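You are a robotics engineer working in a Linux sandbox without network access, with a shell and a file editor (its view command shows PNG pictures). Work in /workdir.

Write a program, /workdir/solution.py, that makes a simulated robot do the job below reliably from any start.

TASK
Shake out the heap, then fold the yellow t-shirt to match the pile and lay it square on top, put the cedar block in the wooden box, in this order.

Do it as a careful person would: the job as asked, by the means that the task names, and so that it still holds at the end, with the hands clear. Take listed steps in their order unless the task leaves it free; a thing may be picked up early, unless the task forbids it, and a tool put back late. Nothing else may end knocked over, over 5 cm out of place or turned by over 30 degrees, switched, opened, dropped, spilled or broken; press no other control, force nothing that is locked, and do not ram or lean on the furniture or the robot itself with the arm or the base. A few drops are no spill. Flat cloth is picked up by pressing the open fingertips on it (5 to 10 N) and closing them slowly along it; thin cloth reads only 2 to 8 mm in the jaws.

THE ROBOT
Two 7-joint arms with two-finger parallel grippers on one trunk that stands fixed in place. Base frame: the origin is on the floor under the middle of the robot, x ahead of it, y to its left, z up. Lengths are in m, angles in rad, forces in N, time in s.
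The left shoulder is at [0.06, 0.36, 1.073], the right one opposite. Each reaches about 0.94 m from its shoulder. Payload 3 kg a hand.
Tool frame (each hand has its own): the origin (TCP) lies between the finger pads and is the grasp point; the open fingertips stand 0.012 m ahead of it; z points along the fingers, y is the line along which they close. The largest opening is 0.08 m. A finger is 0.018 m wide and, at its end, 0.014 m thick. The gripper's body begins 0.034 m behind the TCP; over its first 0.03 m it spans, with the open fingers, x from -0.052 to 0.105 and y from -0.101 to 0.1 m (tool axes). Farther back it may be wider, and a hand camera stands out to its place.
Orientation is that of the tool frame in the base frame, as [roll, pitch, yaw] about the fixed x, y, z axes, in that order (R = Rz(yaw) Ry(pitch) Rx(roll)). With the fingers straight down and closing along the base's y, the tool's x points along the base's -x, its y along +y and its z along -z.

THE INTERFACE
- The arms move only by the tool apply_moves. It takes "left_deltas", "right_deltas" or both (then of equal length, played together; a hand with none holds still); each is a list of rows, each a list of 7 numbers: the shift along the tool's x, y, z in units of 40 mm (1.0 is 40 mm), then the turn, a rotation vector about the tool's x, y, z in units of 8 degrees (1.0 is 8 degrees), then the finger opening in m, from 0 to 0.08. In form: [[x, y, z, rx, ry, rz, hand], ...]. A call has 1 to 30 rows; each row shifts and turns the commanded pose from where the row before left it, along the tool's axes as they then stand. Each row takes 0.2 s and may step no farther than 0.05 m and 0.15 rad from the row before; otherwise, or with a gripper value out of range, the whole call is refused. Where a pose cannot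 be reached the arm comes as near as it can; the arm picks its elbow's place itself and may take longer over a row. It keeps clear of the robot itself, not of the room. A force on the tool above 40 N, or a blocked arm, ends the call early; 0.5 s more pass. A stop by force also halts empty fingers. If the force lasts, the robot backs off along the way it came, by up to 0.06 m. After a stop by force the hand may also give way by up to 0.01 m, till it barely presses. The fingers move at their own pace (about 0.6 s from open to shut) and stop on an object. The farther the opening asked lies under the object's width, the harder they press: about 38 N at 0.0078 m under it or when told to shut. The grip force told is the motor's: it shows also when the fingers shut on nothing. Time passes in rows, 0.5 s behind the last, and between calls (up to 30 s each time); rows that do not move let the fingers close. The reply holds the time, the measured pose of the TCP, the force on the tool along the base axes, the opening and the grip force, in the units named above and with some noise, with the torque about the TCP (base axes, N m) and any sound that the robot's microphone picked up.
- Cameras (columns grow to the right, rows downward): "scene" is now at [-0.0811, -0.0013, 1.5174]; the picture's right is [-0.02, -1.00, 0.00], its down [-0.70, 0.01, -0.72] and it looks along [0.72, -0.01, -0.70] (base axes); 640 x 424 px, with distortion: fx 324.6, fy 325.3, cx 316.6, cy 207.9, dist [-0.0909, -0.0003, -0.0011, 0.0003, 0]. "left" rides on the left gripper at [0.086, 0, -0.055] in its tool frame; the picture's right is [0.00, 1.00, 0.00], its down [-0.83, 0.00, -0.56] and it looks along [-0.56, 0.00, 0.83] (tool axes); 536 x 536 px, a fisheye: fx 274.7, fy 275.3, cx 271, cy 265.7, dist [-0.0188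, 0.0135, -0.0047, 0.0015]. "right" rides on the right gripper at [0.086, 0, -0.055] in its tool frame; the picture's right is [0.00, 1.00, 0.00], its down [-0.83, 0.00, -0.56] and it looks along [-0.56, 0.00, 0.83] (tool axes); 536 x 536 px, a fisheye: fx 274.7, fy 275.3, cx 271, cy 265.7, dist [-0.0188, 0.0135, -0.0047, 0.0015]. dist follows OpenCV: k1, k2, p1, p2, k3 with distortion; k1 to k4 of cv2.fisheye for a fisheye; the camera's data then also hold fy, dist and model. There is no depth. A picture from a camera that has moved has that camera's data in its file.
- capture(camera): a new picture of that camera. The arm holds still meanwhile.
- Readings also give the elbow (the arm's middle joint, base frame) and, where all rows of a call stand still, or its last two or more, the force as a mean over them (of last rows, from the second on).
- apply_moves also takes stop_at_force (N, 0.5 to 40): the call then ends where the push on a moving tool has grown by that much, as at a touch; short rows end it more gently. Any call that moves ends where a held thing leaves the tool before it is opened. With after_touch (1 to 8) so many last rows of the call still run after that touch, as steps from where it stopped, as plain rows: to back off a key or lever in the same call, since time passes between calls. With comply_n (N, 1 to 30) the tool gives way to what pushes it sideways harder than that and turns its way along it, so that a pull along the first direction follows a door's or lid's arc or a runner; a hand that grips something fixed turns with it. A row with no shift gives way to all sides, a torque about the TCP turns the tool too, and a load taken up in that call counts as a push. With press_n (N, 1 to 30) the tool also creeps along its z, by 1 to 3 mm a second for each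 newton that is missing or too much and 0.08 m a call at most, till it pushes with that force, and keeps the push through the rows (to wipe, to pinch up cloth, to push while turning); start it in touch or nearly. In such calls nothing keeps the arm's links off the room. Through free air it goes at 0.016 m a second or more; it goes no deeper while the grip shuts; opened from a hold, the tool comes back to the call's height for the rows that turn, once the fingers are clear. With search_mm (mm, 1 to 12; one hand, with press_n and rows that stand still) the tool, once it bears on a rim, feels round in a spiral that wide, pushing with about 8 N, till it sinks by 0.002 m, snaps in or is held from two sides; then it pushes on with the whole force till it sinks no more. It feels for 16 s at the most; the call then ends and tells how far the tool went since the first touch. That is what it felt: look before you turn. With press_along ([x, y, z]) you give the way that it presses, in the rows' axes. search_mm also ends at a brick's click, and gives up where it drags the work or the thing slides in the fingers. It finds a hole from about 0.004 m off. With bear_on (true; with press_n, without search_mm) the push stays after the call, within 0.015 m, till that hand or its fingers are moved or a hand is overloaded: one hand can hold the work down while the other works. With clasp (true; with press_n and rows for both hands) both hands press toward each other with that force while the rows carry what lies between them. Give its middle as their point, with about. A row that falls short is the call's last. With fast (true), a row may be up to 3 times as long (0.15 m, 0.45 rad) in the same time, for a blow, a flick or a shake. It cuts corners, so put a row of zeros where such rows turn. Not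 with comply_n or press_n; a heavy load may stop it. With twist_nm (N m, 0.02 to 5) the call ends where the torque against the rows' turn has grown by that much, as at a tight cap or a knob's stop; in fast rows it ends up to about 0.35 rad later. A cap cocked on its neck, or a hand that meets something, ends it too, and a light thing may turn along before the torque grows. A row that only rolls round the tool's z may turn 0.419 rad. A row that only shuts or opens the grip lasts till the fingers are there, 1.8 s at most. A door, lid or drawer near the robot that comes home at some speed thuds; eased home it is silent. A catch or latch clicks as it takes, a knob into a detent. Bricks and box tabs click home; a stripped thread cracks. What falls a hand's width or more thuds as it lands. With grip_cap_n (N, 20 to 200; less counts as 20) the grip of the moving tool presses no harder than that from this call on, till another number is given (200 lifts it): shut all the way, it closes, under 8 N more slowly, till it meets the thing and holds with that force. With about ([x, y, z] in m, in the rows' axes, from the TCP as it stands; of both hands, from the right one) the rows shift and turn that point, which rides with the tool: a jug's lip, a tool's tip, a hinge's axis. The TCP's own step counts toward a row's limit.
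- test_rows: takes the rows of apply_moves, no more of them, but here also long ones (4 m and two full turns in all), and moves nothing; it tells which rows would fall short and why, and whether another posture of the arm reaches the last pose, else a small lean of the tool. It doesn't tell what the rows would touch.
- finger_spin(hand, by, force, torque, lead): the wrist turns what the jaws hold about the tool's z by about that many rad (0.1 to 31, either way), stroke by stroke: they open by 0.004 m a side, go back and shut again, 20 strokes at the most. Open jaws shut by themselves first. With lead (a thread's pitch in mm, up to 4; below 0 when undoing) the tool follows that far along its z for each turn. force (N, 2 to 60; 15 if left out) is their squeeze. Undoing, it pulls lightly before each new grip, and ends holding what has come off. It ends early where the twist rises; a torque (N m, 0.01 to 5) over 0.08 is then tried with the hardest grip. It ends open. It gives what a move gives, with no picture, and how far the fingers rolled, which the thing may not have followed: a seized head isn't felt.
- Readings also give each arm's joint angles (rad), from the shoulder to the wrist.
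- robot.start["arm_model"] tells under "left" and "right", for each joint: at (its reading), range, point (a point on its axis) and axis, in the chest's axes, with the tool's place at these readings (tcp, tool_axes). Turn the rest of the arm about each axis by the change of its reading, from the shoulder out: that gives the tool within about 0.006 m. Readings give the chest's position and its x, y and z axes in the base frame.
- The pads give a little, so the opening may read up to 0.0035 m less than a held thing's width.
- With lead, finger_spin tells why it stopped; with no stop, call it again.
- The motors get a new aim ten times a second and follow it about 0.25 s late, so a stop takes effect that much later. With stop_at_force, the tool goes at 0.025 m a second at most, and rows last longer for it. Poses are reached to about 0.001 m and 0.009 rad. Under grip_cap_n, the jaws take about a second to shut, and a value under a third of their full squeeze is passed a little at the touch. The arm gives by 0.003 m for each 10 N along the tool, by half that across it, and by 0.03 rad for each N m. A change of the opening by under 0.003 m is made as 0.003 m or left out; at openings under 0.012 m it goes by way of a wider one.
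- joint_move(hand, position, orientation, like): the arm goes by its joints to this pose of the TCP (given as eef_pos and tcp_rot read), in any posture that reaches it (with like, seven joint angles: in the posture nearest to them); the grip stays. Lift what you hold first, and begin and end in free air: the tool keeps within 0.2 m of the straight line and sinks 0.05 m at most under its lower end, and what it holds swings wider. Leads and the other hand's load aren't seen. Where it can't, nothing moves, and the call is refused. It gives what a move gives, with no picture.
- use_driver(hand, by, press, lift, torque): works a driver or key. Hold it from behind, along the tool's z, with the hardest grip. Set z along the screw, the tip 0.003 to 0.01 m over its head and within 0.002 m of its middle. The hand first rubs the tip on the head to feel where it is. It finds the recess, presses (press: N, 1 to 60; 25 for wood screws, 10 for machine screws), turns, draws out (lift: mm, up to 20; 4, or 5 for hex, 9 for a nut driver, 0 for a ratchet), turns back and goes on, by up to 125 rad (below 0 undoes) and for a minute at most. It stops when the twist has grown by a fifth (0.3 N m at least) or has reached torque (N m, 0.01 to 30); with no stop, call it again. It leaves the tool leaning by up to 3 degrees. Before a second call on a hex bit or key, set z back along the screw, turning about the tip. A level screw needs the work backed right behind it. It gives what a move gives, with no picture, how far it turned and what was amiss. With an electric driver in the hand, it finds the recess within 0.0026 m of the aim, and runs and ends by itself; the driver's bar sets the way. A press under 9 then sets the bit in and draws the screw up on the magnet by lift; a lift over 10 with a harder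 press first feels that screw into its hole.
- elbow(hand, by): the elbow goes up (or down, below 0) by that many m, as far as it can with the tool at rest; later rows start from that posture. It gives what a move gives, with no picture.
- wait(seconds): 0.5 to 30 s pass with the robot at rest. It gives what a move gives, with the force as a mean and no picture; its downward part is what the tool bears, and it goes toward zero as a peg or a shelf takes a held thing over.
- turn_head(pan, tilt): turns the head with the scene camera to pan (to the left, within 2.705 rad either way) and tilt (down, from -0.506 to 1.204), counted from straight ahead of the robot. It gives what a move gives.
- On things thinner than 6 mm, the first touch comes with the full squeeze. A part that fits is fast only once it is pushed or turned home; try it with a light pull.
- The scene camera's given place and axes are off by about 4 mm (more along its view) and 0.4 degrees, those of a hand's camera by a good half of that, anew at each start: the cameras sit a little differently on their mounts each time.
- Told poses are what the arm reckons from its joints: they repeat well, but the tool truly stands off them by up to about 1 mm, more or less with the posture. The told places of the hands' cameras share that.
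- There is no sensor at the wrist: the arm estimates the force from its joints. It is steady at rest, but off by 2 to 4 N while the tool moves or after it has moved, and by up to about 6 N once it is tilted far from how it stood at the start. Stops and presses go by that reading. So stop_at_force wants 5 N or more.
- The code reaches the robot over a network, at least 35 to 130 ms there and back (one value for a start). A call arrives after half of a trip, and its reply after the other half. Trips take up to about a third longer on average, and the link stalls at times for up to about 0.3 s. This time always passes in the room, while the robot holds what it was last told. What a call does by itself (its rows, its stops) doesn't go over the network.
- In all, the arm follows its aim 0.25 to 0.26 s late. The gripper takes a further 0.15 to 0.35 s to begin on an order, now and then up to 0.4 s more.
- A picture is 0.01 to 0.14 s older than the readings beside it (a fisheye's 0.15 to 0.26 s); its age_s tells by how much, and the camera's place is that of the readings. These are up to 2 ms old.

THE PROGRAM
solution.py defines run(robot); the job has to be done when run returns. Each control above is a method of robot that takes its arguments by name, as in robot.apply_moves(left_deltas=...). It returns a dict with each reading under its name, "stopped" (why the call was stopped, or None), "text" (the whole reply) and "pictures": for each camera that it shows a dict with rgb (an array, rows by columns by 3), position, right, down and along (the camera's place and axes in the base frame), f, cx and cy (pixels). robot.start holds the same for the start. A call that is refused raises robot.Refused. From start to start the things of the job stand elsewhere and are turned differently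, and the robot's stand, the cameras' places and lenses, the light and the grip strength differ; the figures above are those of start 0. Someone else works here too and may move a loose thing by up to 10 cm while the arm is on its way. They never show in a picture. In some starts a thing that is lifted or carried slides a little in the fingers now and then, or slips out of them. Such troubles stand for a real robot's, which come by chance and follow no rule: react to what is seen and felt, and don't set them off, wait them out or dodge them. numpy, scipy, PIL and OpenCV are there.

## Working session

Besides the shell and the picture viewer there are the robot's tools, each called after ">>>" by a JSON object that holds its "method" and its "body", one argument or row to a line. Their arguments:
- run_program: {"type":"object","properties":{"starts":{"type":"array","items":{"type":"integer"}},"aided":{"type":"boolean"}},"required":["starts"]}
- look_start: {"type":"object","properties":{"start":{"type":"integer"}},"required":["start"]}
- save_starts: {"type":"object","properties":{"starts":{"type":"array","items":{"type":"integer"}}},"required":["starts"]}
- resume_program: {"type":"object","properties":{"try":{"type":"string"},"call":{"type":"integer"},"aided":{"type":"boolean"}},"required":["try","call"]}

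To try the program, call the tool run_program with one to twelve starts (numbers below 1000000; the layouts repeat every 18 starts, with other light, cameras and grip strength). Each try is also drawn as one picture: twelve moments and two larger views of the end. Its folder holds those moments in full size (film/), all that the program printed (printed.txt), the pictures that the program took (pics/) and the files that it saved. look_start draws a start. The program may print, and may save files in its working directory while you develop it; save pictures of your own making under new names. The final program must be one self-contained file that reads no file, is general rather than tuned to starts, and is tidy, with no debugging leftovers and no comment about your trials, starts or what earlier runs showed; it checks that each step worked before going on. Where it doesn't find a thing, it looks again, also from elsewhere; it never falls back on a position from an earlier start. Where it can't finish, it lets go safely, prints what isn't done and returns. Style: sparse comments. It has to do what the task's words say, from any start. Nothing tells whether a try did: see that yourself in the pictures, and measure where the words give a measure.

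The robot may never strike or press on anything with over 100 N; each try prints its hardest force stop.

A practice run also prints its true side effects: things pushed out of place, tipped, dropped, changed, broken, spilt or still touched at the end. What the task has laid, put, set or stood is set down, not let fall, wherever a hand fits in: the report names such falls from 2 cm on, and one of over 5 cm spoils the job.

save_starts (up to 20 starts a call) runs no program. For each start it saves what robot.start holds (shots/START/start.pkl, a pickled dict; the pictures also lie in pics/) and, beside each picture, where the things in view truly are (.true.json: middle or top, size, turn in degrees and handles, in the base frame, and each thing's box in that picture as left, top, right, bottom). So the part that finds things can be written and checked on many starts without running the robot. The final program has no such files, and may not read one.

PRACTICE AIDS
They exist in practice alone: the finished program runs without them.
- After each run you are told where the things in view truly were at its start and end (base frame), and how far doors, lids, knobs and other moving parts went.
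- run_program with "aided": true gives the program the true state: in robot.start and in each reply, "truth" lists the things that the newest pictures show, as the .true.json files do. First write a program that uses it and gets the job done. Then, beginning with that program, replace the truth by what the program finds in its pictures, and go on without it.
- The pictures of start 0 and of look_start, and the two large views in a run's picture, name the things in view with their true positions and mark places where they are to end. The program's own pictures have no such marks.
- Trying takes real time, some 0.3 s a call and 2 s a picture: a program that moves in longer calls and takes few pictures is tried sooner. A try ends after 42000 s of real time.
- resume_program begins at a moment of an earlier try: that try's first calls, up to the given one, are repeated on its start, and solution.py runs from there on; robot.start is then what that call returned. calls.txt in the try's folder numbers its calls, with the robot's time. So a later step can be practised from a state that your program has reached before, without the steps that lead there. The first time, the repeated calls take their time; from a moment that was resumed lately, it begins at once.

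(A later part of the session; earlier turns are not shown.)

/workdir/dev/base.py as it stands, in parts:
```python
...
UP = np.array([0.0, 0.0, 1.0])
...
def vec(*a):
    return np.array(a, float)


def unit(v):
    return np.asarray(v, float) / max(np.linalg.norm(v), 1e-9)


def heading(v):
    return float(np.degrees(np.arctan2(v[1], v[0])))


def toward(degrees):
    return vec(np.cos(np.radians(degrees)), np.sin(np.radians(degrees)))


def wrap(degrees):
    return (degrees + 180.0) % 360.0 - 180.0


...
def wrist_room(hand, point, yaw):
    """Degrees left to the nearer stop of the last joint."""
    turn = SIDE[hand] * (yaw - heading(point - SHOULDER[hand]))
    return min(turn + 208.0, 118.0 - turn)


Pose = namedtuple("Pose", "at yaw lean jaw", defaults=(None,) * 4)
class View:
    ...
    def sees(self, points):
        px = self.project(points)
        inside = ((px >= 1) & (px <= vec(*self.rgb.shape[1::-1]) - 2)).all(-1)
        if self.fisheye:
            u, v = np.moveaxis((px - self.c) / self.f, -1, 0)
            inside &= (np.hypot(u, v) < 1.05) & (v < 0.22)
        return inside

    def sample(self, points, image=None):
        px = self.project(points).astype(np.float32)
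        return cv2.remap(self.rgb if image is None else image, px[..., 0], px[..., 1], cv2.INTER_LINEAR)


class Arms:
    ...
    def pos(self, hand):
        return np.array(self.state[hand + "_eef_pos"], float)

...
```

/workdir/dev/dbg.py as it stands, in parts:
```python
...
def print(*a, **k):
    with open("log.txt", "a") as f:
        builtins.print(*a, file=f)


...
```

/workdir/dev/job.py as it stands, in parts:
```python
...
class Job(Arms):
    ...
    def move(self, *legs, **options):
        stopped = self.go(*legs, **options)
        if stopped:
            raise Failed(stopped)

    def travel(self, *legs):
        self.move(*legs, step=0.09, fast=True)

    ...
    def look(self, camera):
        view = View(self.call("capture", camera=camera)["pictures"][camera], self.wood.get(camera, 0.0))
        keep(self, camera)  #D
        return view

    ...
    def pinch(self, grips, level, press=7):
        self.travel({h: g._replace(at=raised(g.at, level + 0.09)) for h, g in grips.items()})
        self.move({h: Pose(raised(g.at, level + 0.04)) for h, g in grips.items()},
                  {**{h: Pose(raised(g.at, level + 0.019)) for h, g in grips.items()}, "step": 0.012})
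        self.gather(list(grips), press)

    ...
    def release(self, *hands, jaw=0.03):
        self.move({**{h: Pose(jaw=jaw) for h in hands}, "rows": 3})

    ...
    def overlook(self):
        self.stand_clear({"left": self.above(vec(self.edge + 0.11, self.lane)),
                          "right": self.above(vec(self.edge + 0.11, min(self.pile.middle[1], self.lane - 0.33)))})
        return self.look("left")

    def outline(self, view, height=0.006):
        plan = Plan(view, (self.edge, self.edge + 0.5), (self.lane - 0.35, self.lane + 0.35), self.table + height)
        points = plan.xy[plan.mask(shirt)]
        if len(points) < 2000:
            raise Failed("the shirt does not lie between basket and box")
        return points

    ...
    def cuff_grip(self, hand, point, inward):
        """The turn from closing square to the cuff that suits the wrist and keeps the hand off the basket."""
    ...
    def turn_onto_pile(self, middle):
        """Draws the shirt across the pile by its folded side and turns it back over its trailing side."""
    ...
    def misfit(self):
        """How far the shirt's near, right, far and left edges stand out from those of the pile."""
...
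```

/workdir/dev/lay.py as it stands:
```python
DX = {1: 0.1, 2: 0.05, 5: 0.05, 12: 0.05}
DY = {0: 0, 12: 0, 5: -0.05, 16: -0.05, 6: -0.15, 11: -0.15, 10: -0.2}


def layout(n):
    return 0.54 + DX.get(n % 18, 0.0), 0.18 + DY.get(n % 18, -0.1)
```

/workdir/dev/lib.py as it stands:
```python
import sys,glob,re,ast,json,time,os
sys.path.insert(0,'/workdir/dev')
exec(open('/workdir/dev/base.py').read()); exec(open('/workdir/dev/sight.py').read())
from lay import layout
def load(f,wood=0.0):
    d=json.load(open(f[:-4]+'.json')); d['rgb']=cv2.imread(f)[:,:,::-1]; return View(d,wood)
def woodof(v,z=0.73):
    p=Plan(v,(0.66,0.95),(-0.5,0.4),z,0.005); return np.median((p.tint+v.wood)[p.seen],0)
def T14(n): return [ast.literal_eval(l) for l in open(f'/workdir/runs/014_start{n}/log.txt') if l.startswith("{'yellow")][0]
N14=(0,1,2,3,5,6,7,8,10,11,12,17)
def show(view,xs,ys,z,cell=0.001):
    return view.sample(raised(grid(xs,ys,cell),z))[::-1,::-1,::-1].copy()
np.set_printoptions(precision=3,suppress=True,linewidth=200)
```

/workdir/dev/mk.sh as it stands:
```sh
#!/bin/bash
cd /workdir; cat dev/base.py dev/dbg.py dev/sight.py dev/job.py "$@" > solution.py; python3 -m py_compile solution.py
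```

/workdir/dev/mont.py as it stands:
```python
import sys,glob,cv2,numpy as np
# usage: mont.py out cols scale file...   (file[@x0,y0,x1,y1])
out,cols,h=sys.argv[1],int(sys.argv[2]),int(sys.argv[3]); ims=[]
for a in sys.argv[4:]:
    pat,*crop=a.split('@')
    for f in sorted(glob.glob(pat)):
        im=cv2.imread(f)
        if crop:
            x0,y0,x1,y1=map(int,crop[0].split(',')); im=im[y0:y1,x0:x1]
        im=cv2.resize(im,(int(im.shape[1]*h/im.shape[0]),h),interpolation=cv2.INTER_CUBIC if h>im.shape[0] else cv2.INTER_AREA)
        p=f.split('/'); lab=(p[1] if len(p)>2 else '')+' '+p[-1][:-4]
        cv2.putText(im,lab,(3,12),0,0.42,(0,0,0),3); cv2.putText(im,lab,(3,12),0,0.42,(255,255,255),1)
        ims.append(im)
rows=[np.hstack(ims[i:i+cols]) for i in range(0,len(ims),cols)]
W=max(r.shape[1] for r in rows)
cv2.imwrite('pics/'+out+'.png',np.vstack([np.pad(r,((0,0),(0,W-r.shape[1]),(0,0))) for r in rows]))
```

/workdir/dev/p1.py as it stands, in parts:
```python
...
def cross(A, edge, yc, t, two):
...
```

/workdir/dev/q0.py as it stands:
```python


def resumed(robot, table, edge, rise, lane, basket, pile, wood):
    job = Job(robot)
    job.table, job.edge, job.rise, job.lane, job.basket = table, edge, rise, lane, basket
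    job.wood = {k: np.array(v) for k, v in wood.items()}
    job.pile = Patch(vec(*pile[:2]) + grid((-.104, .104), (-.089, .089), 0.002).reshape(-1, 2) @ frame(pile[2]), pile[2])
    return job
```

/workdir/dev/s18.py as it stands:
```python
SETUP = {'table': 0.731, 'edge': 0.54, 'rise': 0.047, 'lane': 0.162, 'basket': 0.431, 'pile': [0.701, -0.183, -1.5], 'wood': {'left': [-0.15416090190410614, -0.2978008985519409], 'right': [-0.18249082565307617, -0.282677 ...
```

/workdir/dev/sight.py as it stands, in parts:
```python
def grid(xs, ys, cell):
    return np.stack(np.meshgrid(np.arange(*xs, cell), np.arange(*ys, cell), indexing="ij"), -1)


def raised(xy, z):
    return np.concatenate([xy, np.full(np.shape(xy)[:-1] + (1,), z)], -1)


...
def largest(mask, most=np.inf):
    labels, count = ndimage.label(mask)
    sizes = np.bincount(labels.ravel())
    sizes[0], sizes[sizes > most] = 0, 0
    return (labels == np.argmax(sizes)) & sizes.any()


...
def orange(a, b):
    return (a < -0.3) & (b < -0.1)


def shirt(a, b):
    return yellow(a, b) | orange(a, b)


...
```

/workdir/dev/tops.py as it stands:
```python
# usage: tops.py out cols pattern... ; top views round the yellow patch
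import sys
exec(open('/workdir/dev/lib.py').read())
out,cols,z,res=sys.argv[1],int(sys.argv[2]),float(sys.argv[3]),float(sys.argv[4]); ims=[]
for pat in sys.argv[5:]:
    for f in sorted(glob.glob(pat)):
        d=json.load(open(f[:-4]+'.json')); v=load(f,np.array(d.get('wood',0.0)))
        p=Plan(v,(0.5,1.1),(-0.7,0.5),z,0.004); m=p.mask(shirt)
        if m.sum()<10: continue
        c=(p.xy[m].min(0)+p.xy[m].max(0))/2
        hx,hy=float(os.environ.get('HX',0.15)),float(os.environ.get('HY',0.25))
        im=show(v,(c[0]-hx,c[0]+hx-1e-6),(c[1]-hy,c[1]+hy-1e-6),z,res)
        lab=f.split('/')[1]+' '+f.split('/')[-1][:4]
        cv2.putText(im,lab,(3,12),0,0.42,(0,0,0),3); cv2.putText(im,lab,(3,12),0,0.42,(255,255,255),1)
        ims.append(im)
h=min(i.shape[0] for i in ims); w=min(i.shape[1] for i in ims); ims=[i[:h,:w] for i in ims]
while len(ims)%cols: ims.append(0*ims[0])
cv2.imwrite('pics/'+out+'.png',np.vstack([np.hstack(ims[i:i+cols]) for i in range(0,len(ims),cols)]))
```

```bash
cd /workdir; grep -v '^  #' runs/017_start18/log.txt | cut -c1-200; grep '^  #' runs/017_start18/log.txt | sed -E "s/\{'centre.*'top_z': ([0-9.]+).*/top \1/"; python3 dev/mont.py a 4 380 'runs/017_start18/v_*fold_side_right.png@0,60,536,500'; HX=0.16 HY=0.2 python3 dev/tops.py b 2 0.75 0.0007 'runs/017_start18/v_*turn_onto_pile_left.png';  HX=0.16 HY=0.2 python3 dev/tops.py c 1 0.79 0.0007 'runs/017_start18/v_*misfit_right.png'; python3 - <<'E'
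import cv2,numpy as np
a,b,c=(cv2.imread(f'/workdir/pics/{n}.png') for n in 'abc')
b=np.hstack([b[:,:b.shape[1]//2][:min(len(b),len(c))],c[:min(len(b),len(c))]]); W=max(a.shape[1],b.shape[1])
cv2.imwrite('/workdir/pics/a.png',np.vstack([np.pad(r,((0,0),(0,W-r.shape[1]),(0,0))) for r in (a,b)]))
E
```

```text
half near 0.598 len 0.214 width 0.324 middle 0.162 out -0.182 0.214
pinched real=100 t=78.6 l p=[0.521, 0.492, 1.073] w=0.0800 F=[1.5, 0.9, -1.4] r p=[0.699, -0.008, 0.749] w=0.0041 F=[0.5, -0.1, 7.2] stop= None
held [0.1, 0.114, 0.084, 0.11, 0.108]
held [0.068, 0.068, 0.062, 0.064, 0.072]
held [0.028, 0.036, 0.026, 0.024, 0.026]
free [-8.838, 0.028, 0.022, 0.024, 0.026]
pile (array([ 0.703, -0.181]), np.float64(-2.0), array([0.208, 0.179]))
flap near 0.598 len 0.214 fold -0.020 tip 0.254
pinched real=477 t=101.0 l p=[0.521, 0.49, 1.071] w=0.0800 F=[0.3, -0.2, -0.8] r p=[0.709, 0.158, 0.751] w=0.0087 F=[-1.3, -2.5, 8.1] stop= None
placed [ 0.012 -0.009 -0.007  0.019] [0.212 0.187] -4.0
  # v_01_fold_side_left t=71.7 top 0.757
  # v_02_fold_side_right t=82.4 top 0.791
  # v_03_fold_side_right t=84.4 top 0.792
  # v_04_fold_side_right t=85.8 top 0.796
  # v_05_fold_side_right t=89.1 top 0.792
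  # v_06_turn_onto_pile_left t=91.6 top 0.791
  # v_07_turn_onto_pile_right t=91.6 top 0.791
  # v_08_turn_onto_pile_scene t=104.9 top 0.919
  # v_09_misfit_right t=112.7 top 0.823
```

View /workdir/pics/a.png

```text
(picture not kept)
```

```bash
cd /workdir
cat > dev/see.sh <<'E'
#!/bin/bash
# see.sh RUN : log + montage of a page-turn experiment
cd /workdir; d=$(ls -d runs/$1_*|head -1); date; grep -v '^  #' $d/log.txt | sed -E 's/ l p=.* r p=/ r p=/' | cut -c1-160; grep '^  #' $d/log.txt | sed -E "s/\{'centre.*'top_z': ([0-9.]+).*/top \1/" | tail -5
HX=0.15 HY=0.2 python3 dev/tops.py b 1 0.745 0.0008 "$d/v_*turn_onto_pile_left.png";  HX=0.15 HY=0.15 python3 dev/tops.py c 1 0.79 0.0008 "$d/v_*misfit_right.png"
python3 - $d <<'P'
import cv2,numpy as np,glob,sys
ims=[cv2.imread(f'/workdir/pics/{n}.png') for n in 'bc']
ex=[cv2.resize(cv2.imread(f),None,fx=.7,fy=.7,interpolation=cv2.INTER_AREA) for f in sorted(glob.glob(sys.argv[1]+'/v_*watch*.png'))]
rows=[np.hstack([i[:min(map(len,r))] for i in r]) for r in (ims,ex) if r]; W=max(r.shape[1] for r in rows)
cv2.imwrite('/workdir/pics/a.png',np.vstack([np.pad(r,((0,0),(0,W-r.shape[1]),(0,0))) for r in rows]))
P
E
chmod +x dev/see.sh
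cat > dev/q1.py <<'E'


def watch(self):
    self.look("left")


def fold_side(self):
    points = self.outline(self.overlook())
    near, far = np.percentile(points[:, 0], [0.5, 99.5])
    right, left = np.percentile(points[points[:, 0] < near + 0.035, 1], [1, 99])
    middle, x = (right + left) / 2, near + 0.09
    band = points[abs(points[:, 0] - x) < 0.015, 1] - middle
    start = 0.157
    print("half near %.3f len %.3f width %.3f middle %.3f out %.3f %.3f" % (near, far - near, left - right, middle, band.min(), band.max()))
    self.travel({"left": Pose(vec(near - 0.09, middle + 0.13, self.table + 0.13), -50.0, 15 * toward(-50), 0.08), "right": Pose(vec(x, middle - start, self.table + 0.2), 0.0)})
    self.pinch({"right": Pose(vec(x, middle - start), 0.0, 8 * toward(90), 0.05)}, self.table + 0.003, 8)

    def at(u, z, tip):
        return {"right": Pose(vec(x, middle - u, self.table + z), lean=tip * toward(-90))}

    self.move(at(start - 0.008, 0.045, 0), at(0.125, 0.072, 10), at(0.09, 0.08, 20), step=0.035)
    watch(self)
    self.move(at(0.05, 0.068, 30), at(0.012, 0.045, 33), step=0.03)
    self.release("right", jaw=0.03)
    self.move({"right": Pose(self.pos("right") + vec(0, 0.02, 0.035))})
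    return middle


def run(robot):
    job = resumed(robot, **SETUP)
    job.turn_onto_pile(fold_side(job))
    job.misfit()
E
sed -i 's/vec(near - 0.09, middle + 0.13, self.table + 0.13), -50.0, 15 \* toward(-50)/vec(near - 0.05, middle + 0.25, self.table + 0.2), -60.0, 15 * toward(-60)/' dev/q1.py
dev/mk.sh dev/q0.py dev/s18.py dev/q1.py
```

```text
(no output)
```

>>> {"method": "resume_program", "body": {
  "try": "015_start18",
  "call": 35,
  "aided": true
}}

```text
start 18: the program ran to its end; ended at 110 s after 25 calls; force stops 0; side effects: none; picture: runs/018_start18/film.png
truly, at the start (base frame, m): yellow t-shirt middle [0.699, 0.277, 0.762], its own corners (two of the hem, then the upper outer ends) [[0.695, 0.356, 0.731], [0.704, 0.284, 0.731], [0.601, 0.228, 0.731], [0.776, 0.332, 0.731]], the middle of its top edge [0.677, 0.193, 0.735], 20% lying open; cedar block middle [0.63, -0.443, 0.74], turned -76.0 degrees; wooden box top [0.72, -0.215, 0.735], turned -94.0 degrees; folded green t-shirt middle [0.716, -0.181, 0.766], turned -92.0 degrees; folded blue t-shirt middle [0.726, -0.192, 0.745], turned -95.0 degrees; wooden box middle [0.72, -0.215, 0.75], turned -94.0 degrees
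truly, at the end (base frame, m): yellow t-shirt middle [0.7, -0.171, 0.792], its own corners (two of the hem, then the upper outer ends) [[0.78, -0.142, 0.778], [0.796, -0.206, 0.778], [0.721, -0.119, 0.777], [0.714, -0.188, 0.782]], the middle of its top edge [0.811, -0.185, 0.78], 27% lying open; cedar block middle [0.63, -0.443, 0.74], turned -76.0 degrees; wooden box top [0.721, -0.215, 0.735], turned -94.0 degrees; folded green t-shirt middle [0.716, -0.185, 0.766], turned -92.0 degrees; folded blue t-shirt middle [0.726, -0.195, 0.745], turned -95.0 degrees; wooden box middle [0.721, -0.215, 0.75], turned -94.0 degrees; pink basket middle [0.763, 0.581, 0.772], turned 14.0 degrees
```

```bash
cd /workdir; dev/see.sh 018
```

```text
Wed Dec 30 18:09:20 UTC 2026
half near 0.598 len 0.214 width 0.324 middle 0.162 out -0.180 0.216
pinched real=1415 t=80.2 r p=[0.689, 0.006, 0.747] w=0.0070 F=[-0.8, 0.9, 7.5] stop= None
pile (array([ 0.704, -0.185]), np.float64(-1.0), array([0.209, 0.178]))
flap near 0.598 len 0.214 fold -0.076 tip 0.206
pinched real=1621 t=98.8 r p=[0.708, 0.101, 0.748] w=0.0061 F=[-0.7, -2.3, 8.3] stop= None
placed [ 0.006 -0.01  -0.008  0.017] [0.207 0.185] 0.0
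  # v_02_watch_left t=82.1 top 0.829
  # v_03_turn_onto_pile_left t=89.5 top 0.793
  # v_04_turn_onto_pile_right t=89.5 top 0.793
  # v_05_turn_onto_pile_scene t=102.4 top 0.903
  # v_06_misfit_right t=110.0 top 0.824
```

View /workdir/pics/a.png

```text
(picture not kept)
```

```bash
cd /workdir
cp dev/q1.py dev/q1_good.py; cat dev/an.py; python3 dev/an.py 015; for n in 18 19 20 21 23 24 25 26 28 30 31 35; do echo -n "$n: "; grep -E '^(survey|cuff)' runs/015_start$n/log.txt | sed -n '1p;$p' | sed -E 's/np.float(32|64)//g; s/array//' | tr '\n' ' '; echo; done
```

```text
import sys,glob,ast,re,numpy as np
np.set_printoptions(precision=3,suppress=True,linewidth=200)
for d in sorted(glob.glob(f'/workdir/runs/{sys.argv[1]}_start*')):
    L=open(d+'/log.txt').read().split('\n'); out=[]
    for i,l in enumerate(L):
        if '_hang_scene' in l and '{' in l:
            oc=np.array(ast.literal_eval(l[l.index('{'):])['own_corners']); o=np.argsort(oc[:,2])[:2]; s,h=max(o),min(o)
            v=oc[s]-oc[h]; tip=np.array(re.findall(r'-?[\d.]+',[x for x in L[i:] if x.startswith('tip')][0])[:3],float)
            out.append('top%d low(%d,%d) head %4.0f d %.3f dz %.3f tip-s %s'%(np.argmax(oc[:,2]),s,h,np.degrees(np.arctan2(v[1],v[0]))%360,np.hypot(*v[:2]),v[2],tip-oc[s]))
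    w=[re.findall(r'w=([\d.]+)',l) for l in L if l.startswith(('pinched','took'))]
    print(d[-7:],' '.join('%.1f/%.1f'%(float(a)*1e3,float(b)*1e3) for a,b in w).replace('80.0','-').replace('80.1','-')); print('    '+'\n    '.join(out[:3]))
start18 3.8/- 3.8/4.6 3.5/3.5 -/4.3 -/5.5
    top2 low(3,0) head  188 d 0.092 dz 0.005 tip-s [ 0.007 -0.012  0.02 ]
start19 3.0/79.9 3.0/5.0 5.0/4.0 79.9/4.3 79.9/8.9
    top2 low(3,0) head  213 d 0.075 dz -0.001 tip-s [ 0.015 -0.011  0.021]
start20 3.6/- 2.7/3.6
    top2 low(3,0) head   99 d 0.066 dz 0.001 tip-s [ 0.01  -0.048  0.022]
start21 3.1/- 3.0/5.8 3.4/3.4 -/4.1 -/7.3
    top2 low(3,0) head  192 d 0.082 dz 0.004 tip-s [-0.003 -0.025  0.029]
start23 3.9/- 3.9/13.3 3.5/19.9 5.5/3.5 -/5.9 -/9.4
    top2 low(3,0) head  125 d 0.085 dz 0.005 tip-s [ 0.046 -0.061  0.016]
    top2 low(3,0) head  260 d 0.070 dz 0.017 tip-s [-0.007  0.01   0.02 ]
start24 3.7/79.9 3.4/2.7 4.8/5.4 79.9/4.4 79.9/10.5
    top2 low(3,0) head  160 d 0.085 dz 0.003 tip-s [-0.005 -0.012  0.029]
start25 4.3/- 3.7/7.7 3.2/46.0 3.5/2.5 79.8/4.0 79.8/9.5
    top2 low(3,0) head   68 d 0.079 dz 0.012 tip-s [-0.029 -0.058  0.01 ]
    top2 low(3,0) head  249 d 0.079 dz 0.016 tip-s [-0.017 -0.006  0.025]
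start26 2.9/- 2.7/3.9 3.1/3.1 79.6/3.9 79.6/9.4
    top2 low(3,0) head  214 d 0.101 dz 0.000 tip-s [ 0.01  -0.012  0.025]
start28 3.4/- 3.2/3.4 3.2/36.3 2.3/4.8 2.3/4.8 2.3/24.2 2.3/1.8 3.2/1.8
    top2 low(3,0) head  202 d 0.096 dz 0.001 tip-s [ 0.016 -0.014  0.034]
    top2 low(3,0) head    5 d 0.048 dz 0.002 tip-s [-0.031 -0.001  0.039]
    top0 low(2,1) head   34 d 0.079 dz -0.179 tip-s [0.002 0.011 0.029]
start30 5.1/- 4.8/2.9 4.2/2.4 3.3/2.4 -/3.5 -/9.2
    top2 low(3,0) head  121 d 0.091 dz 0.007 tip-s [ 0.064 -0.038  0.004]
    top2 low(3,0) head  294 d 0.086 dz 0.015 tip-s [0.008 0.016 0.027]
start31 3.6/- 3.6/14.8 3.4/4.5 79.8/2.8 79.8/8.7
    top2 low(3,0) head  195 d 0.090 dz 0.004 tip-s [ 0.009 -0.017  0.024]
start35 4.5/- 4.0/3.5 3.8/12.8 3.5/4.2 -/2.4 -/7.7
    top2 low(3,0) head  120 d 0.088 dz 0.006 tip-s [ 0.047 -0.054  0.005]
    top2 low(3,0) head  258 d 0.075 dz 0.016 tip-s [0.008 0.032 0.012]
18: survey 0.736 0.54 0.047 -0.075 0.162 0.431 cuff ((0.9381213), ([0.614, 0.192]), (48.0)) 
19: survey 0.723 0.643 0.045 -0.174 0.069 0.351 cuff ((0.8056972), ([0.719, 0.085]), (52.0)) 
20: survey 0.734 0.592 0.047 -0.174 0.061 0.325 cuff ((0.9501449), ([0.816, 0.269]), (-132.0)) 
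21: survey 0.725 0.541 0.045 -0.16 0.085 0.372 cuff ((0.8425844), ([0.619, 0.091]), (48.0)) 
23: survey 0.733 0.589 0.043 -0.121 0.122 0.405 cuff ((0.94367254), ([0.815, 0.32 ]), (-132.0)) 
24: survey 0.729 0.542 0.043 -0.218 0.021 0.296 cuff ((0.89612925), ([0.766, 0.223]), (-132.0)) 
25: survey 0.729 0.536 0.045 -0.161 0.071 0.33 cuff ((0.9201008), ([0.766, 0.267]), (-132.0)) 
26: survey 0.729 0.541 0.049 -0.168 0.064 0.319 cuff ((0.86199075), ([0.617, 0.092]), (48.0)) 
28: survey 0.726 0.537 0.049 -0.263 -0.031 0.219 cuff ((0.8395558), ([ 0.617, -0.007]), (48.0)) 
30: survey 0.726 0.589 0.049 -0.063 0.174 0.444 cuff ((0.7929776), ([0.657, 0.2  ]), (48.0)) 
31: survey 0.726 0.541 0.051 -0.17 0.064 0.327 cuff ((0.8730291), ([0.615, 0.09 ]), (48.0)) 
35: survey 0.737 0.537 0.049 -0.17 0.069 0.346 cuff ((0.9319907), ([0.773, 0.267]), (-132.0)) 
```

```bash
cd /workdir; cat > /tmp/x.py <<'E'
exec(open('/workdir/dev/lib.py').read()); exec(open('/workdir/dev/job.py').read())
H={18:188,19:213,20:99,21:192,23:125,24:160,25:68,26:214,28:202,30:121,31:195,35:120}
for n in H:
    L=open(f'/workdir/runs/015_start{n}/log.txt').read()
    t,e,r,w,l,b=map(float,re.search(r'survey ([-\d. ]+)\n',L).group(1).split())
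    c=[x for x in L.split('\n') if x.startswith('cuff')][-1]; nums=re.findall(r'-?\d+\.\d*',c); mid=vec(*map(float,nums[1:3])); inward=float(nums[3])
    J=Job.__new__(Job); J.basket=b; J.table=t
    p=mid+0.026*toward(inward); yaw,turn=J.cuff_grip('left',p,inward)
    top=vec(e+.08,l+.02,t+.6); y=turn-50
    y=max((y-360,y,y+360),key=lambda o:wrist_room('left',top,o)); room=wrist_room('left',top,y)
    pin=[x for x in L.split('\n') if x.startswith('pinched')][0]
    print(n,'inward',inward,'yaw',yaw,'turn',turn,'hang yaw',y,'room %.0f'%room,'heading',H[n],'h-hang',H[n]-y,'h-(hang-yaw)',wrap(H[n]-(y-yaw)-inward), re.search(r'p=(\[.*?\]) w=([\d.]+)',pin).groups())
E
python3 /tmp/x.py; python3 dev/mont.py a 6 330 'runs/015_start*/v_05_hang_scene.png@230,60,400,340';  python3 dev/mont.py b 6 300 'runs/015_start*/v_06_hang_right.png@100,0,440,400'
```

```text
18 inward 48.0 yaw -63.0 turn -21.0 hang yaw -71.0 room 155 heading 188 h-hang 259.0 h-(hang-yaw) 148.0 ('[0.633, 0.21, 0.748]', '0.0038')
19 inward 52.0 yaw -59.0 turn -21.0 hang yaw -71.0 room 159 heading 213 h-hang 284.0 h-(hang-yaw) 173.0 ('[0.736, 0.105, 0.748]', '0.0030')
20 inward -132.0 yaw 99.0 turn -39.0 hang yaw -89.0 room 144 heading 99 h-hang 188.0 h-(hang-yaw) 59.0 ('[0.8, 0.249, 0.748]', '0.0036')
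21 inward 48.0 yaw -63.0 turn -21.0 hang yaw -71.0 room 161 heading 192 h-hang 263.0 h-(hang-yaw) 152.0 ('[0.639, 0.11, 0.747]', '0.0031')
23 inward -132.0 yaw 105.0 turn -33.0 hang yaw -83.0 room 145 heading 125 h-hang 208.0 h-(hang-yaw) 85.0 ('[0.798, 0.3, 0.748]', '0.0039')
24 inward -132.0 yaw 96.0 turn -42.0 hang yaw -92.0 room 146 heading 160 h-hang 252.0 h-(hang-yaw) 120.0 ('[0.75, 0.203, 0.747]', '0.0037')
25 inward -132.0 yaw 99.0 turn -39.0 hang yaw -89.0 room 145 heading 68 h-hang 157.0 h-(hang-yaw) 28.0 ('[0.75, 0.247, 0.747]', '0.0043')
26 inward 48.0 yaw -63.0 turn -21.0 hang yaw -71.0 room 163 heading 214 h-hang 285.0 h-(hang-yaw) 174.0 ('[0.636, 0.112, 0.747]', '0.0029')
28 inward 48.0 yaw -63.0 turn -21.0 hang yaw -71.0 room 155 heading 202 h-hang 273.0 h-(hang-yaw) 162.0 ('[0.636, 0.012, 0.747]', '0.0034')
30 inward 48.0 yaw -63.0 turn -21.0 hang yaw -71.0 room 152 heading 121 h-hang 192.0 h-(hang-yaw) 81.0 ('[0.677, 0.22, 0.747]', '0.0051')
31 inward 48.0 yaw -63.0 turn -21.0 hang yaw -71.0 room 163 heading 195 h-hang 266.0 h-(hang-yaw) 155.0 ('[0.633, 0.11, 0.747]', '0.0036')
35 inward -132.0 yaw 99.0 turn -39.0 hang yaw -89.0 room 145 heading 120 h-hang 209.0 h-(hang-yaw) 80.0 ('[0.756, 0.248, 0.747]', '0.0045')
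```

View /workdir/pics/a.png

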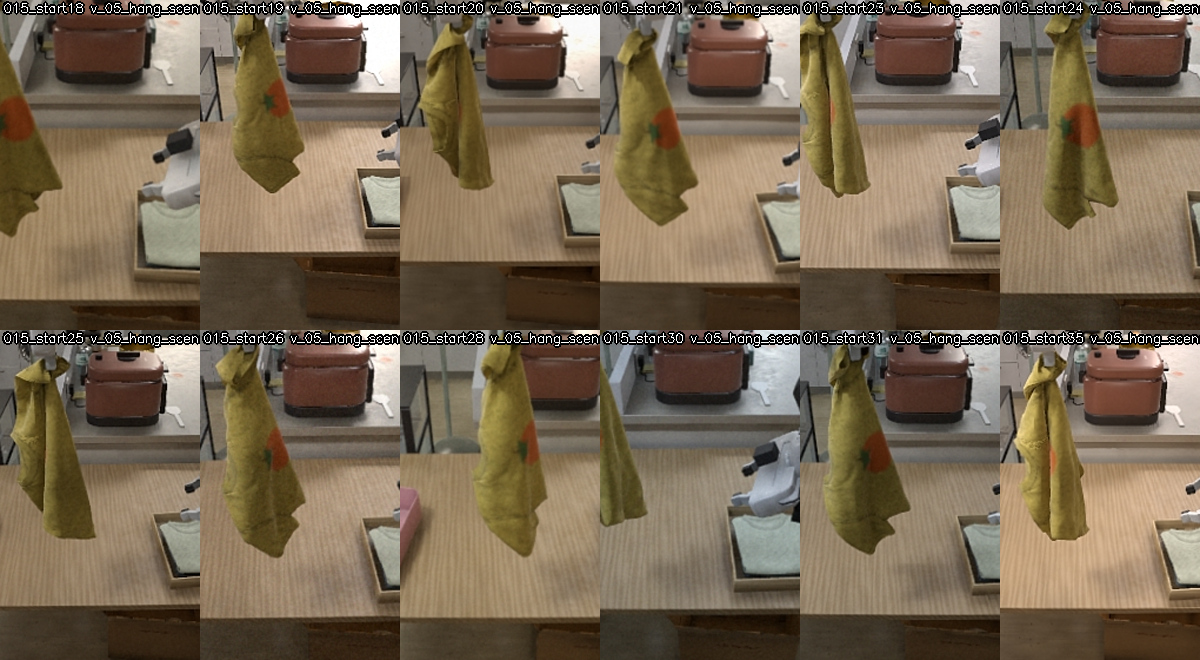

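View /workdir/pics/b.png

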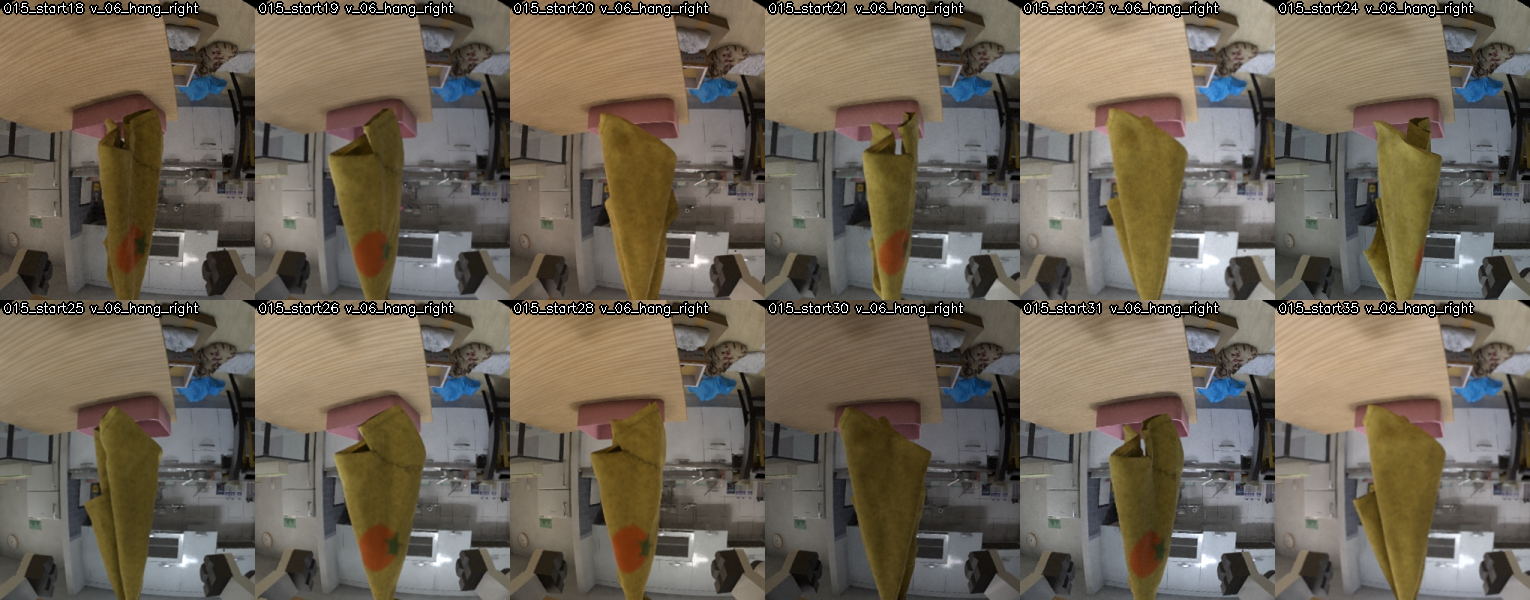

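```bash
cd /workdir; python3 dev/mont.py a 7 330 'runs/015_start23/v_08_hang_scene.png@170,60,370,340' 'runs/015_start25/v_08_hang_scene.png@200,60,400,340' 'runs/015_start30/v_08_hang_scene.png@120,60,320,340' 'runs/015_start35/v_08_hang_scene.png@200,60,400,340' 'runs/015_start28/v_08_hang_scene.png@230,60,430,340' 'runs/015_start28/v_07*scene.png@170,100,470,380' 'runs/015_start31/v_07*scene.png@130,100,430,380' 'runs/015_start23/v_09_hang_right.png@100,0,440,400' 'runs/015_start25/v_09_hang_right.png@100,0,440,400' 'runs/015_start30/v_09_hang_right.png@100,0,440,400' 'runs/015_start35/v_09_hang_right.png@100,0,440,400' 'runs/015_start28/v_09_hang_right.png@100,0,440,400' 'runs/015_start25/v_10*scene.png@130,100,430,380'; grep -h -E '^(tip|curtain)' runs/015_start{28,23,25,30,35}/log.txt
```

```text
tip [ 0.602 -0.043  0.917] span 0.411
curtain 0.214 0.160
tip [ 0.59  -0.027  0.912] span 0.420
curtain 0.162 0.148
tip [0.657 0.011 0.957] span 0.380
curtain 0.186 0.148
tip [ 0.612 -0.119  0.952] span 0.385
curtain 0.118 0.276
tip [ 0.619 -0.028  0.862] span 0.469
curtain 0.214 0.260
tip [0.564 0.032 0.887] span 0.448
curtain 0.318 0.184
tip [ 0.637 -0.063  0.892] span 0.439
curtain 0.258 0.196
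tip [0.716 0.1   0.908] span 0.422
curtain 0.298 0.232
tip [0.694 0.125 0.913] span 0.419
curtain 0.298 0.312
tip [0.627 0.04  0.912] span 0.417
curtain 0.286 0.236
tip [0.607 0.062 0.922] span 0.410
curtain 0.290 0.312
tip [0.751 0.172 0.892] span 0.442
curtain 0.290 0.244
tip [0.717 0.208 0.917] span 0.416
curtain 0.334 0.304
tip [0.667 0.059 0.892] span 0.438
curtain 0.290 0.244
tip [0.643 0.098 0.897] span 0.434
curtain 0.302 0.312
```

View /workdir/pics/a.png

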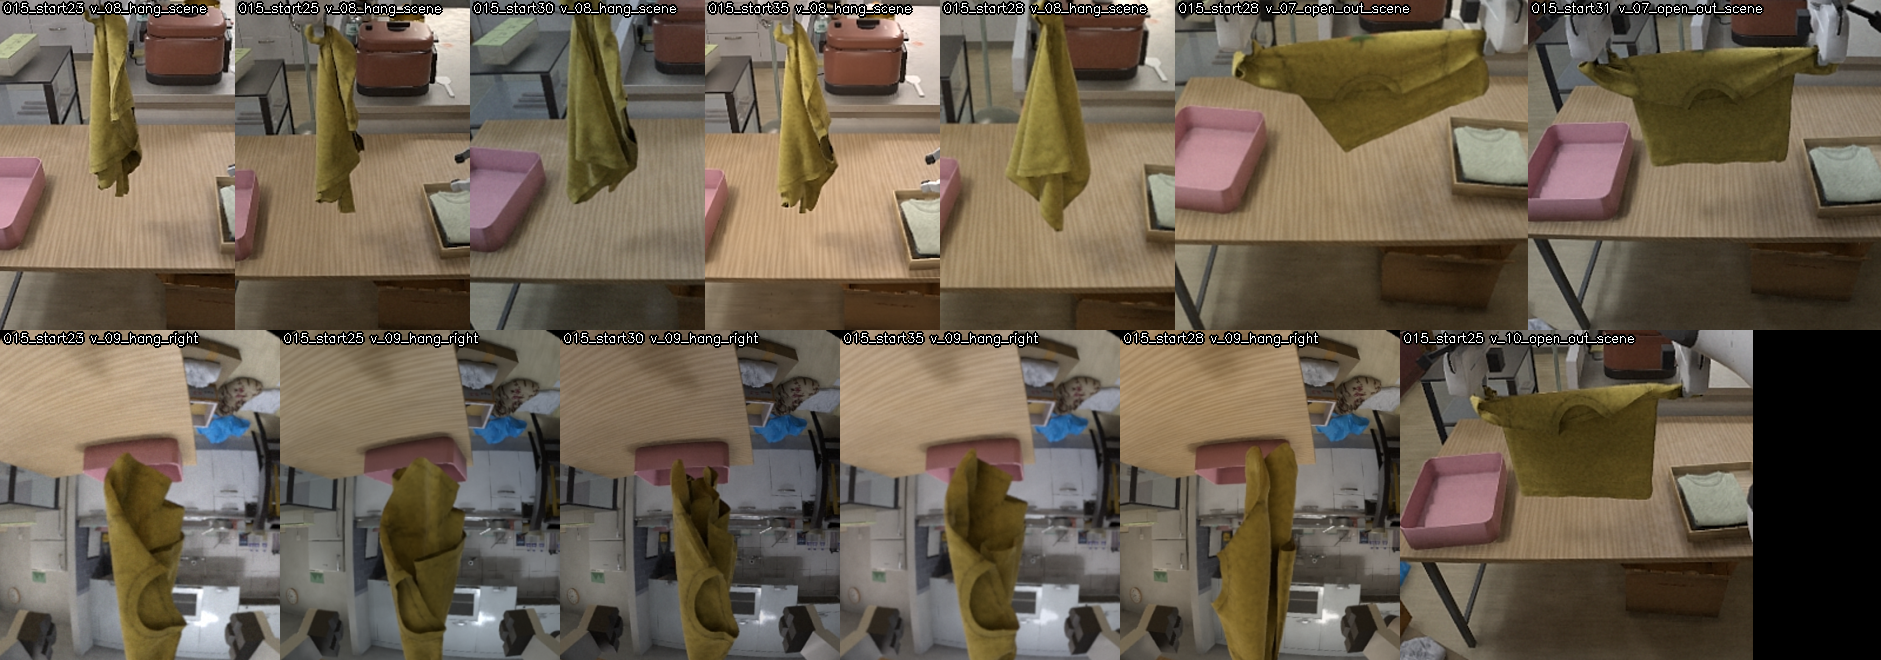

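```bash
cd /workdir
cat > /tmp/x.py <<'E'
exec(open('/workdir/dev/lib.py').read())
def shows(view,top):
    out=unit(raised((view.pos-top)[:2],0.0)); side=np.cross(UP,out)
    g=grid((-0.15,0.15),(-0.4,-0.08),0.003); P=top+g[...,:1]*side+g[...,1:]*UP+0.03*out
    a,b=np.moveaxis(view.sample(P,view.tint)-view.wood,-1,0)
    cloth=ndimage.binary_fill_holes(ndimage.binary_closing(largest(ndimage.binary_opening(shirt(a,b))),iterations=2))
    m=ndimage.binary_opening(cloth&orange(a,b)&view.sees(P))
    return m.sum()*9e-6, heading(out), (g[m].mean(0) if m.any() else 0)
for d in sorted(glob.glob('/workdir/runs/015_start*')):
    L=open(d+'/log.txt').read().split('\n')
    for i,l in enumerate(L):
        if '_hang_scene' in l and '{' in l and '_hang_right' in L[i+1]:
            T=ast.literal_eval(l[l.index('{'):]); oc=np.array(T['own_corners']); o=np.argsort(oc[:,2])[:2]; s,h=max(o),min(o); v=oc[s]-oc[h]
            views=[]
            for x in (l,L[i+1]):
                f=d+'/'+x.split()[1]+'.png'; views.append(load(f,np.array(json.load(open(f[:-4]+'.json'))['wood'])))
            t,e,r,w,lane,b=map(float,re.search(r'survey ([-\d. ]+)\n','\n'.join(L)).group(1).split())
            top=vec(e+.08,lane+.02,1.33); R=[shows(x,top) for x in views]
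            n=np.linalg.solve(np.array([toward(r[1]) for r in R]),[r[0] for r in R])
            print(d[-2:],'sleeve %4.0f'%(heading(v)%360),'areas %.4f %.4f'%(R[0][0],R[1][0]),'dirs %.0f %.0f'%(R[0][1]%360,R[1][1]%360),'print %.0f %.4f'%(heading(n)%360,np.linalg.norm(n)),R[0][2],R[1][2])
E
python3 /tmp/x.py
```

```text
18 sleeve  188 areas 0.0038 0.0006 dirs 195 255 print 174 0.0041 [ 0.029 -0.198] [-0.004 -0.228]
19 sleeve  213 areas 0.0026 0.0010 dirs 186 255 print 187 0.0026 [ 0.039 -0.191] [ 0.021 -0.224]
20 sleeve   99 areas 0.0000 0.0000 dirs 186 255 print 180 0.0000 0 0
21 sleeve  192 areas 0.0033 0.0008 dirs 189 255 print 179 0.0034 [ 0.031 -0.199] [-0.004 -0.224]
23 sleeve  125 areas 0.0000 0.0000 dirs 191 255 print 180 0.0000 0 0
23 sleeve  260 areas 0.0000 0.0000 dirs 191 255 print 180 0.0000 0 0
24 sleeve  160 areas 0.0039 0.0000 dirs 183 255 print 165 0.0041 [ 0.007 -0.202] 0
25 sleeve   68 areas 0.0000 0.0000 dirs 187 255 print 180 0.0000 0 0
25 sleeve  249 areas 0.0000 0.0000 dirs 187 255 print 180 0.0000 0 0
26 sleeve  214 areas 0.0020 0.0015 dirs 187 255 print 209 0.0022 [ 0.037 -0.191] [ 0.012 -0.231]
28 sleeve  202 areas 0.0000 0.0014 dirs 179 255 print 269 0.0015 0 [ 0.018 -0.23 ]
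28 sleeve    5 areas 0.0000 0.0000 dirs 179 255 print 180 0.0000 0 0
28 sleeve  176 areas 0.0021 0.0010 dirs 179 255 print 194 0.0021 [ 0.056 -0.197] [ 0.016 -0.234]
28 sleeve  324 areas 0.0000 0.0000 dirs 179 255 print 180 0.0000 0 0
30 sleeve  121 areas 0.0007 0.0000 dirs 195 255 print 165 0.0008 [-0.002 -0.197] 0
30 sleeve  294 areas 0.0000 0.0000 dirs 195 255 print 180 0.0000 0 0
31 sleeve  195 areas 0.0030 0.0006 dirs 187 255 print 178 0.0031 [ 0.035 -0.191] [ 0.    -0.226]
35 sleeve  120 areas 0.0000 0.0000 dirs 187 255 print 180 0.0000 0 0
35 sleeve  258 areas 0.0000 0.0000 dirs 187 255 print 180 0.0000 0 0
```

```bash
cd /workdir; HX=0.17 HY=0.25 python3 dev/tops.py a 4 0.735 0.0013 'runs/015_start*/v_*take_hem_left.png';  HX=0.14 HY=0.25 python3 dev/tops.py b 4 0.737 0.0013 'runs/015_start*/v_*fold_side_left.png'; python3 - <<'E'
import cv2,numpy as np
a,b=(cv2.imread(f'/workdir/pics/{n}.png') for n in 'ab'); W=max(a.shape[1],b.shape[1])
cv2.imwrite('/workdir/pics/a.png',np.vstack([np.pad(r,((0,0),(0,W-r.shape[1]),(0,0))) for r in (a,b)]))
E
grep -h -E '^(hem|hh)' runs/015_start*/log.txt | sed 's/array//g' | cut -c1-90
```

```text
hem {'left': ([0.614, 0.332]), 'right': ([0.606, 0.022])} 0.3101032086257738
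hh 0.418 0.260 0.0044
hem {'left': ([0.719, 0.249]), 'right': ([ 0.709, -0.057])} 0.3061633550900567
hh 0.414 0.268 0.0044
hem {'left': ([0.648, 0.177]), 'right': ([ 0.598, -0.039])} 0.22171152428324534
hem {'left': ([0.605, 0.259]), 'right': ([ 0.603, -0.047])} 0.30600653587791254
hh 0.418 0.308 0.0045
hem {'left': ([0.653, 0.31 ]), 'right': ([ 0.637, -0.006])} 0.3164048040090418
hh 0.410 0.304 0.0043
hem {'left': ([0.604, 0.183]), 'right': ([ 0.618, -0.127])} 0.3103159680068046
hh 0.422 0.268 0.0047
hem {'left': ([0.598, 0.255]), 'right': ([ 0.57 , -0.057])} 0.31325389063824916
hh 0.426 0.272 0.0038
hem {'left': ([0.607, 0.246]), 'right': ([ 0.589, -0.064])} 0.31052214091752006
hh 0.434 0.320 0.0048
hem {'left': ([0.677, 0.392]), 'right': ([0.615, 0.086])} 0.3122178726466507
hh 0.426 0.252 0.0042
hem {'left': ([0.607, 0.228]), 'right': ([ 0.607, -0.082])} 0.3100000000000003
hh 0.430 0.244 0.0045
hem {'left': ([0.599, 0.259]), 'right': ([ 0.571, -0.055])} 0.31524593573906734
hh 0.378 0.312 0.0035
```

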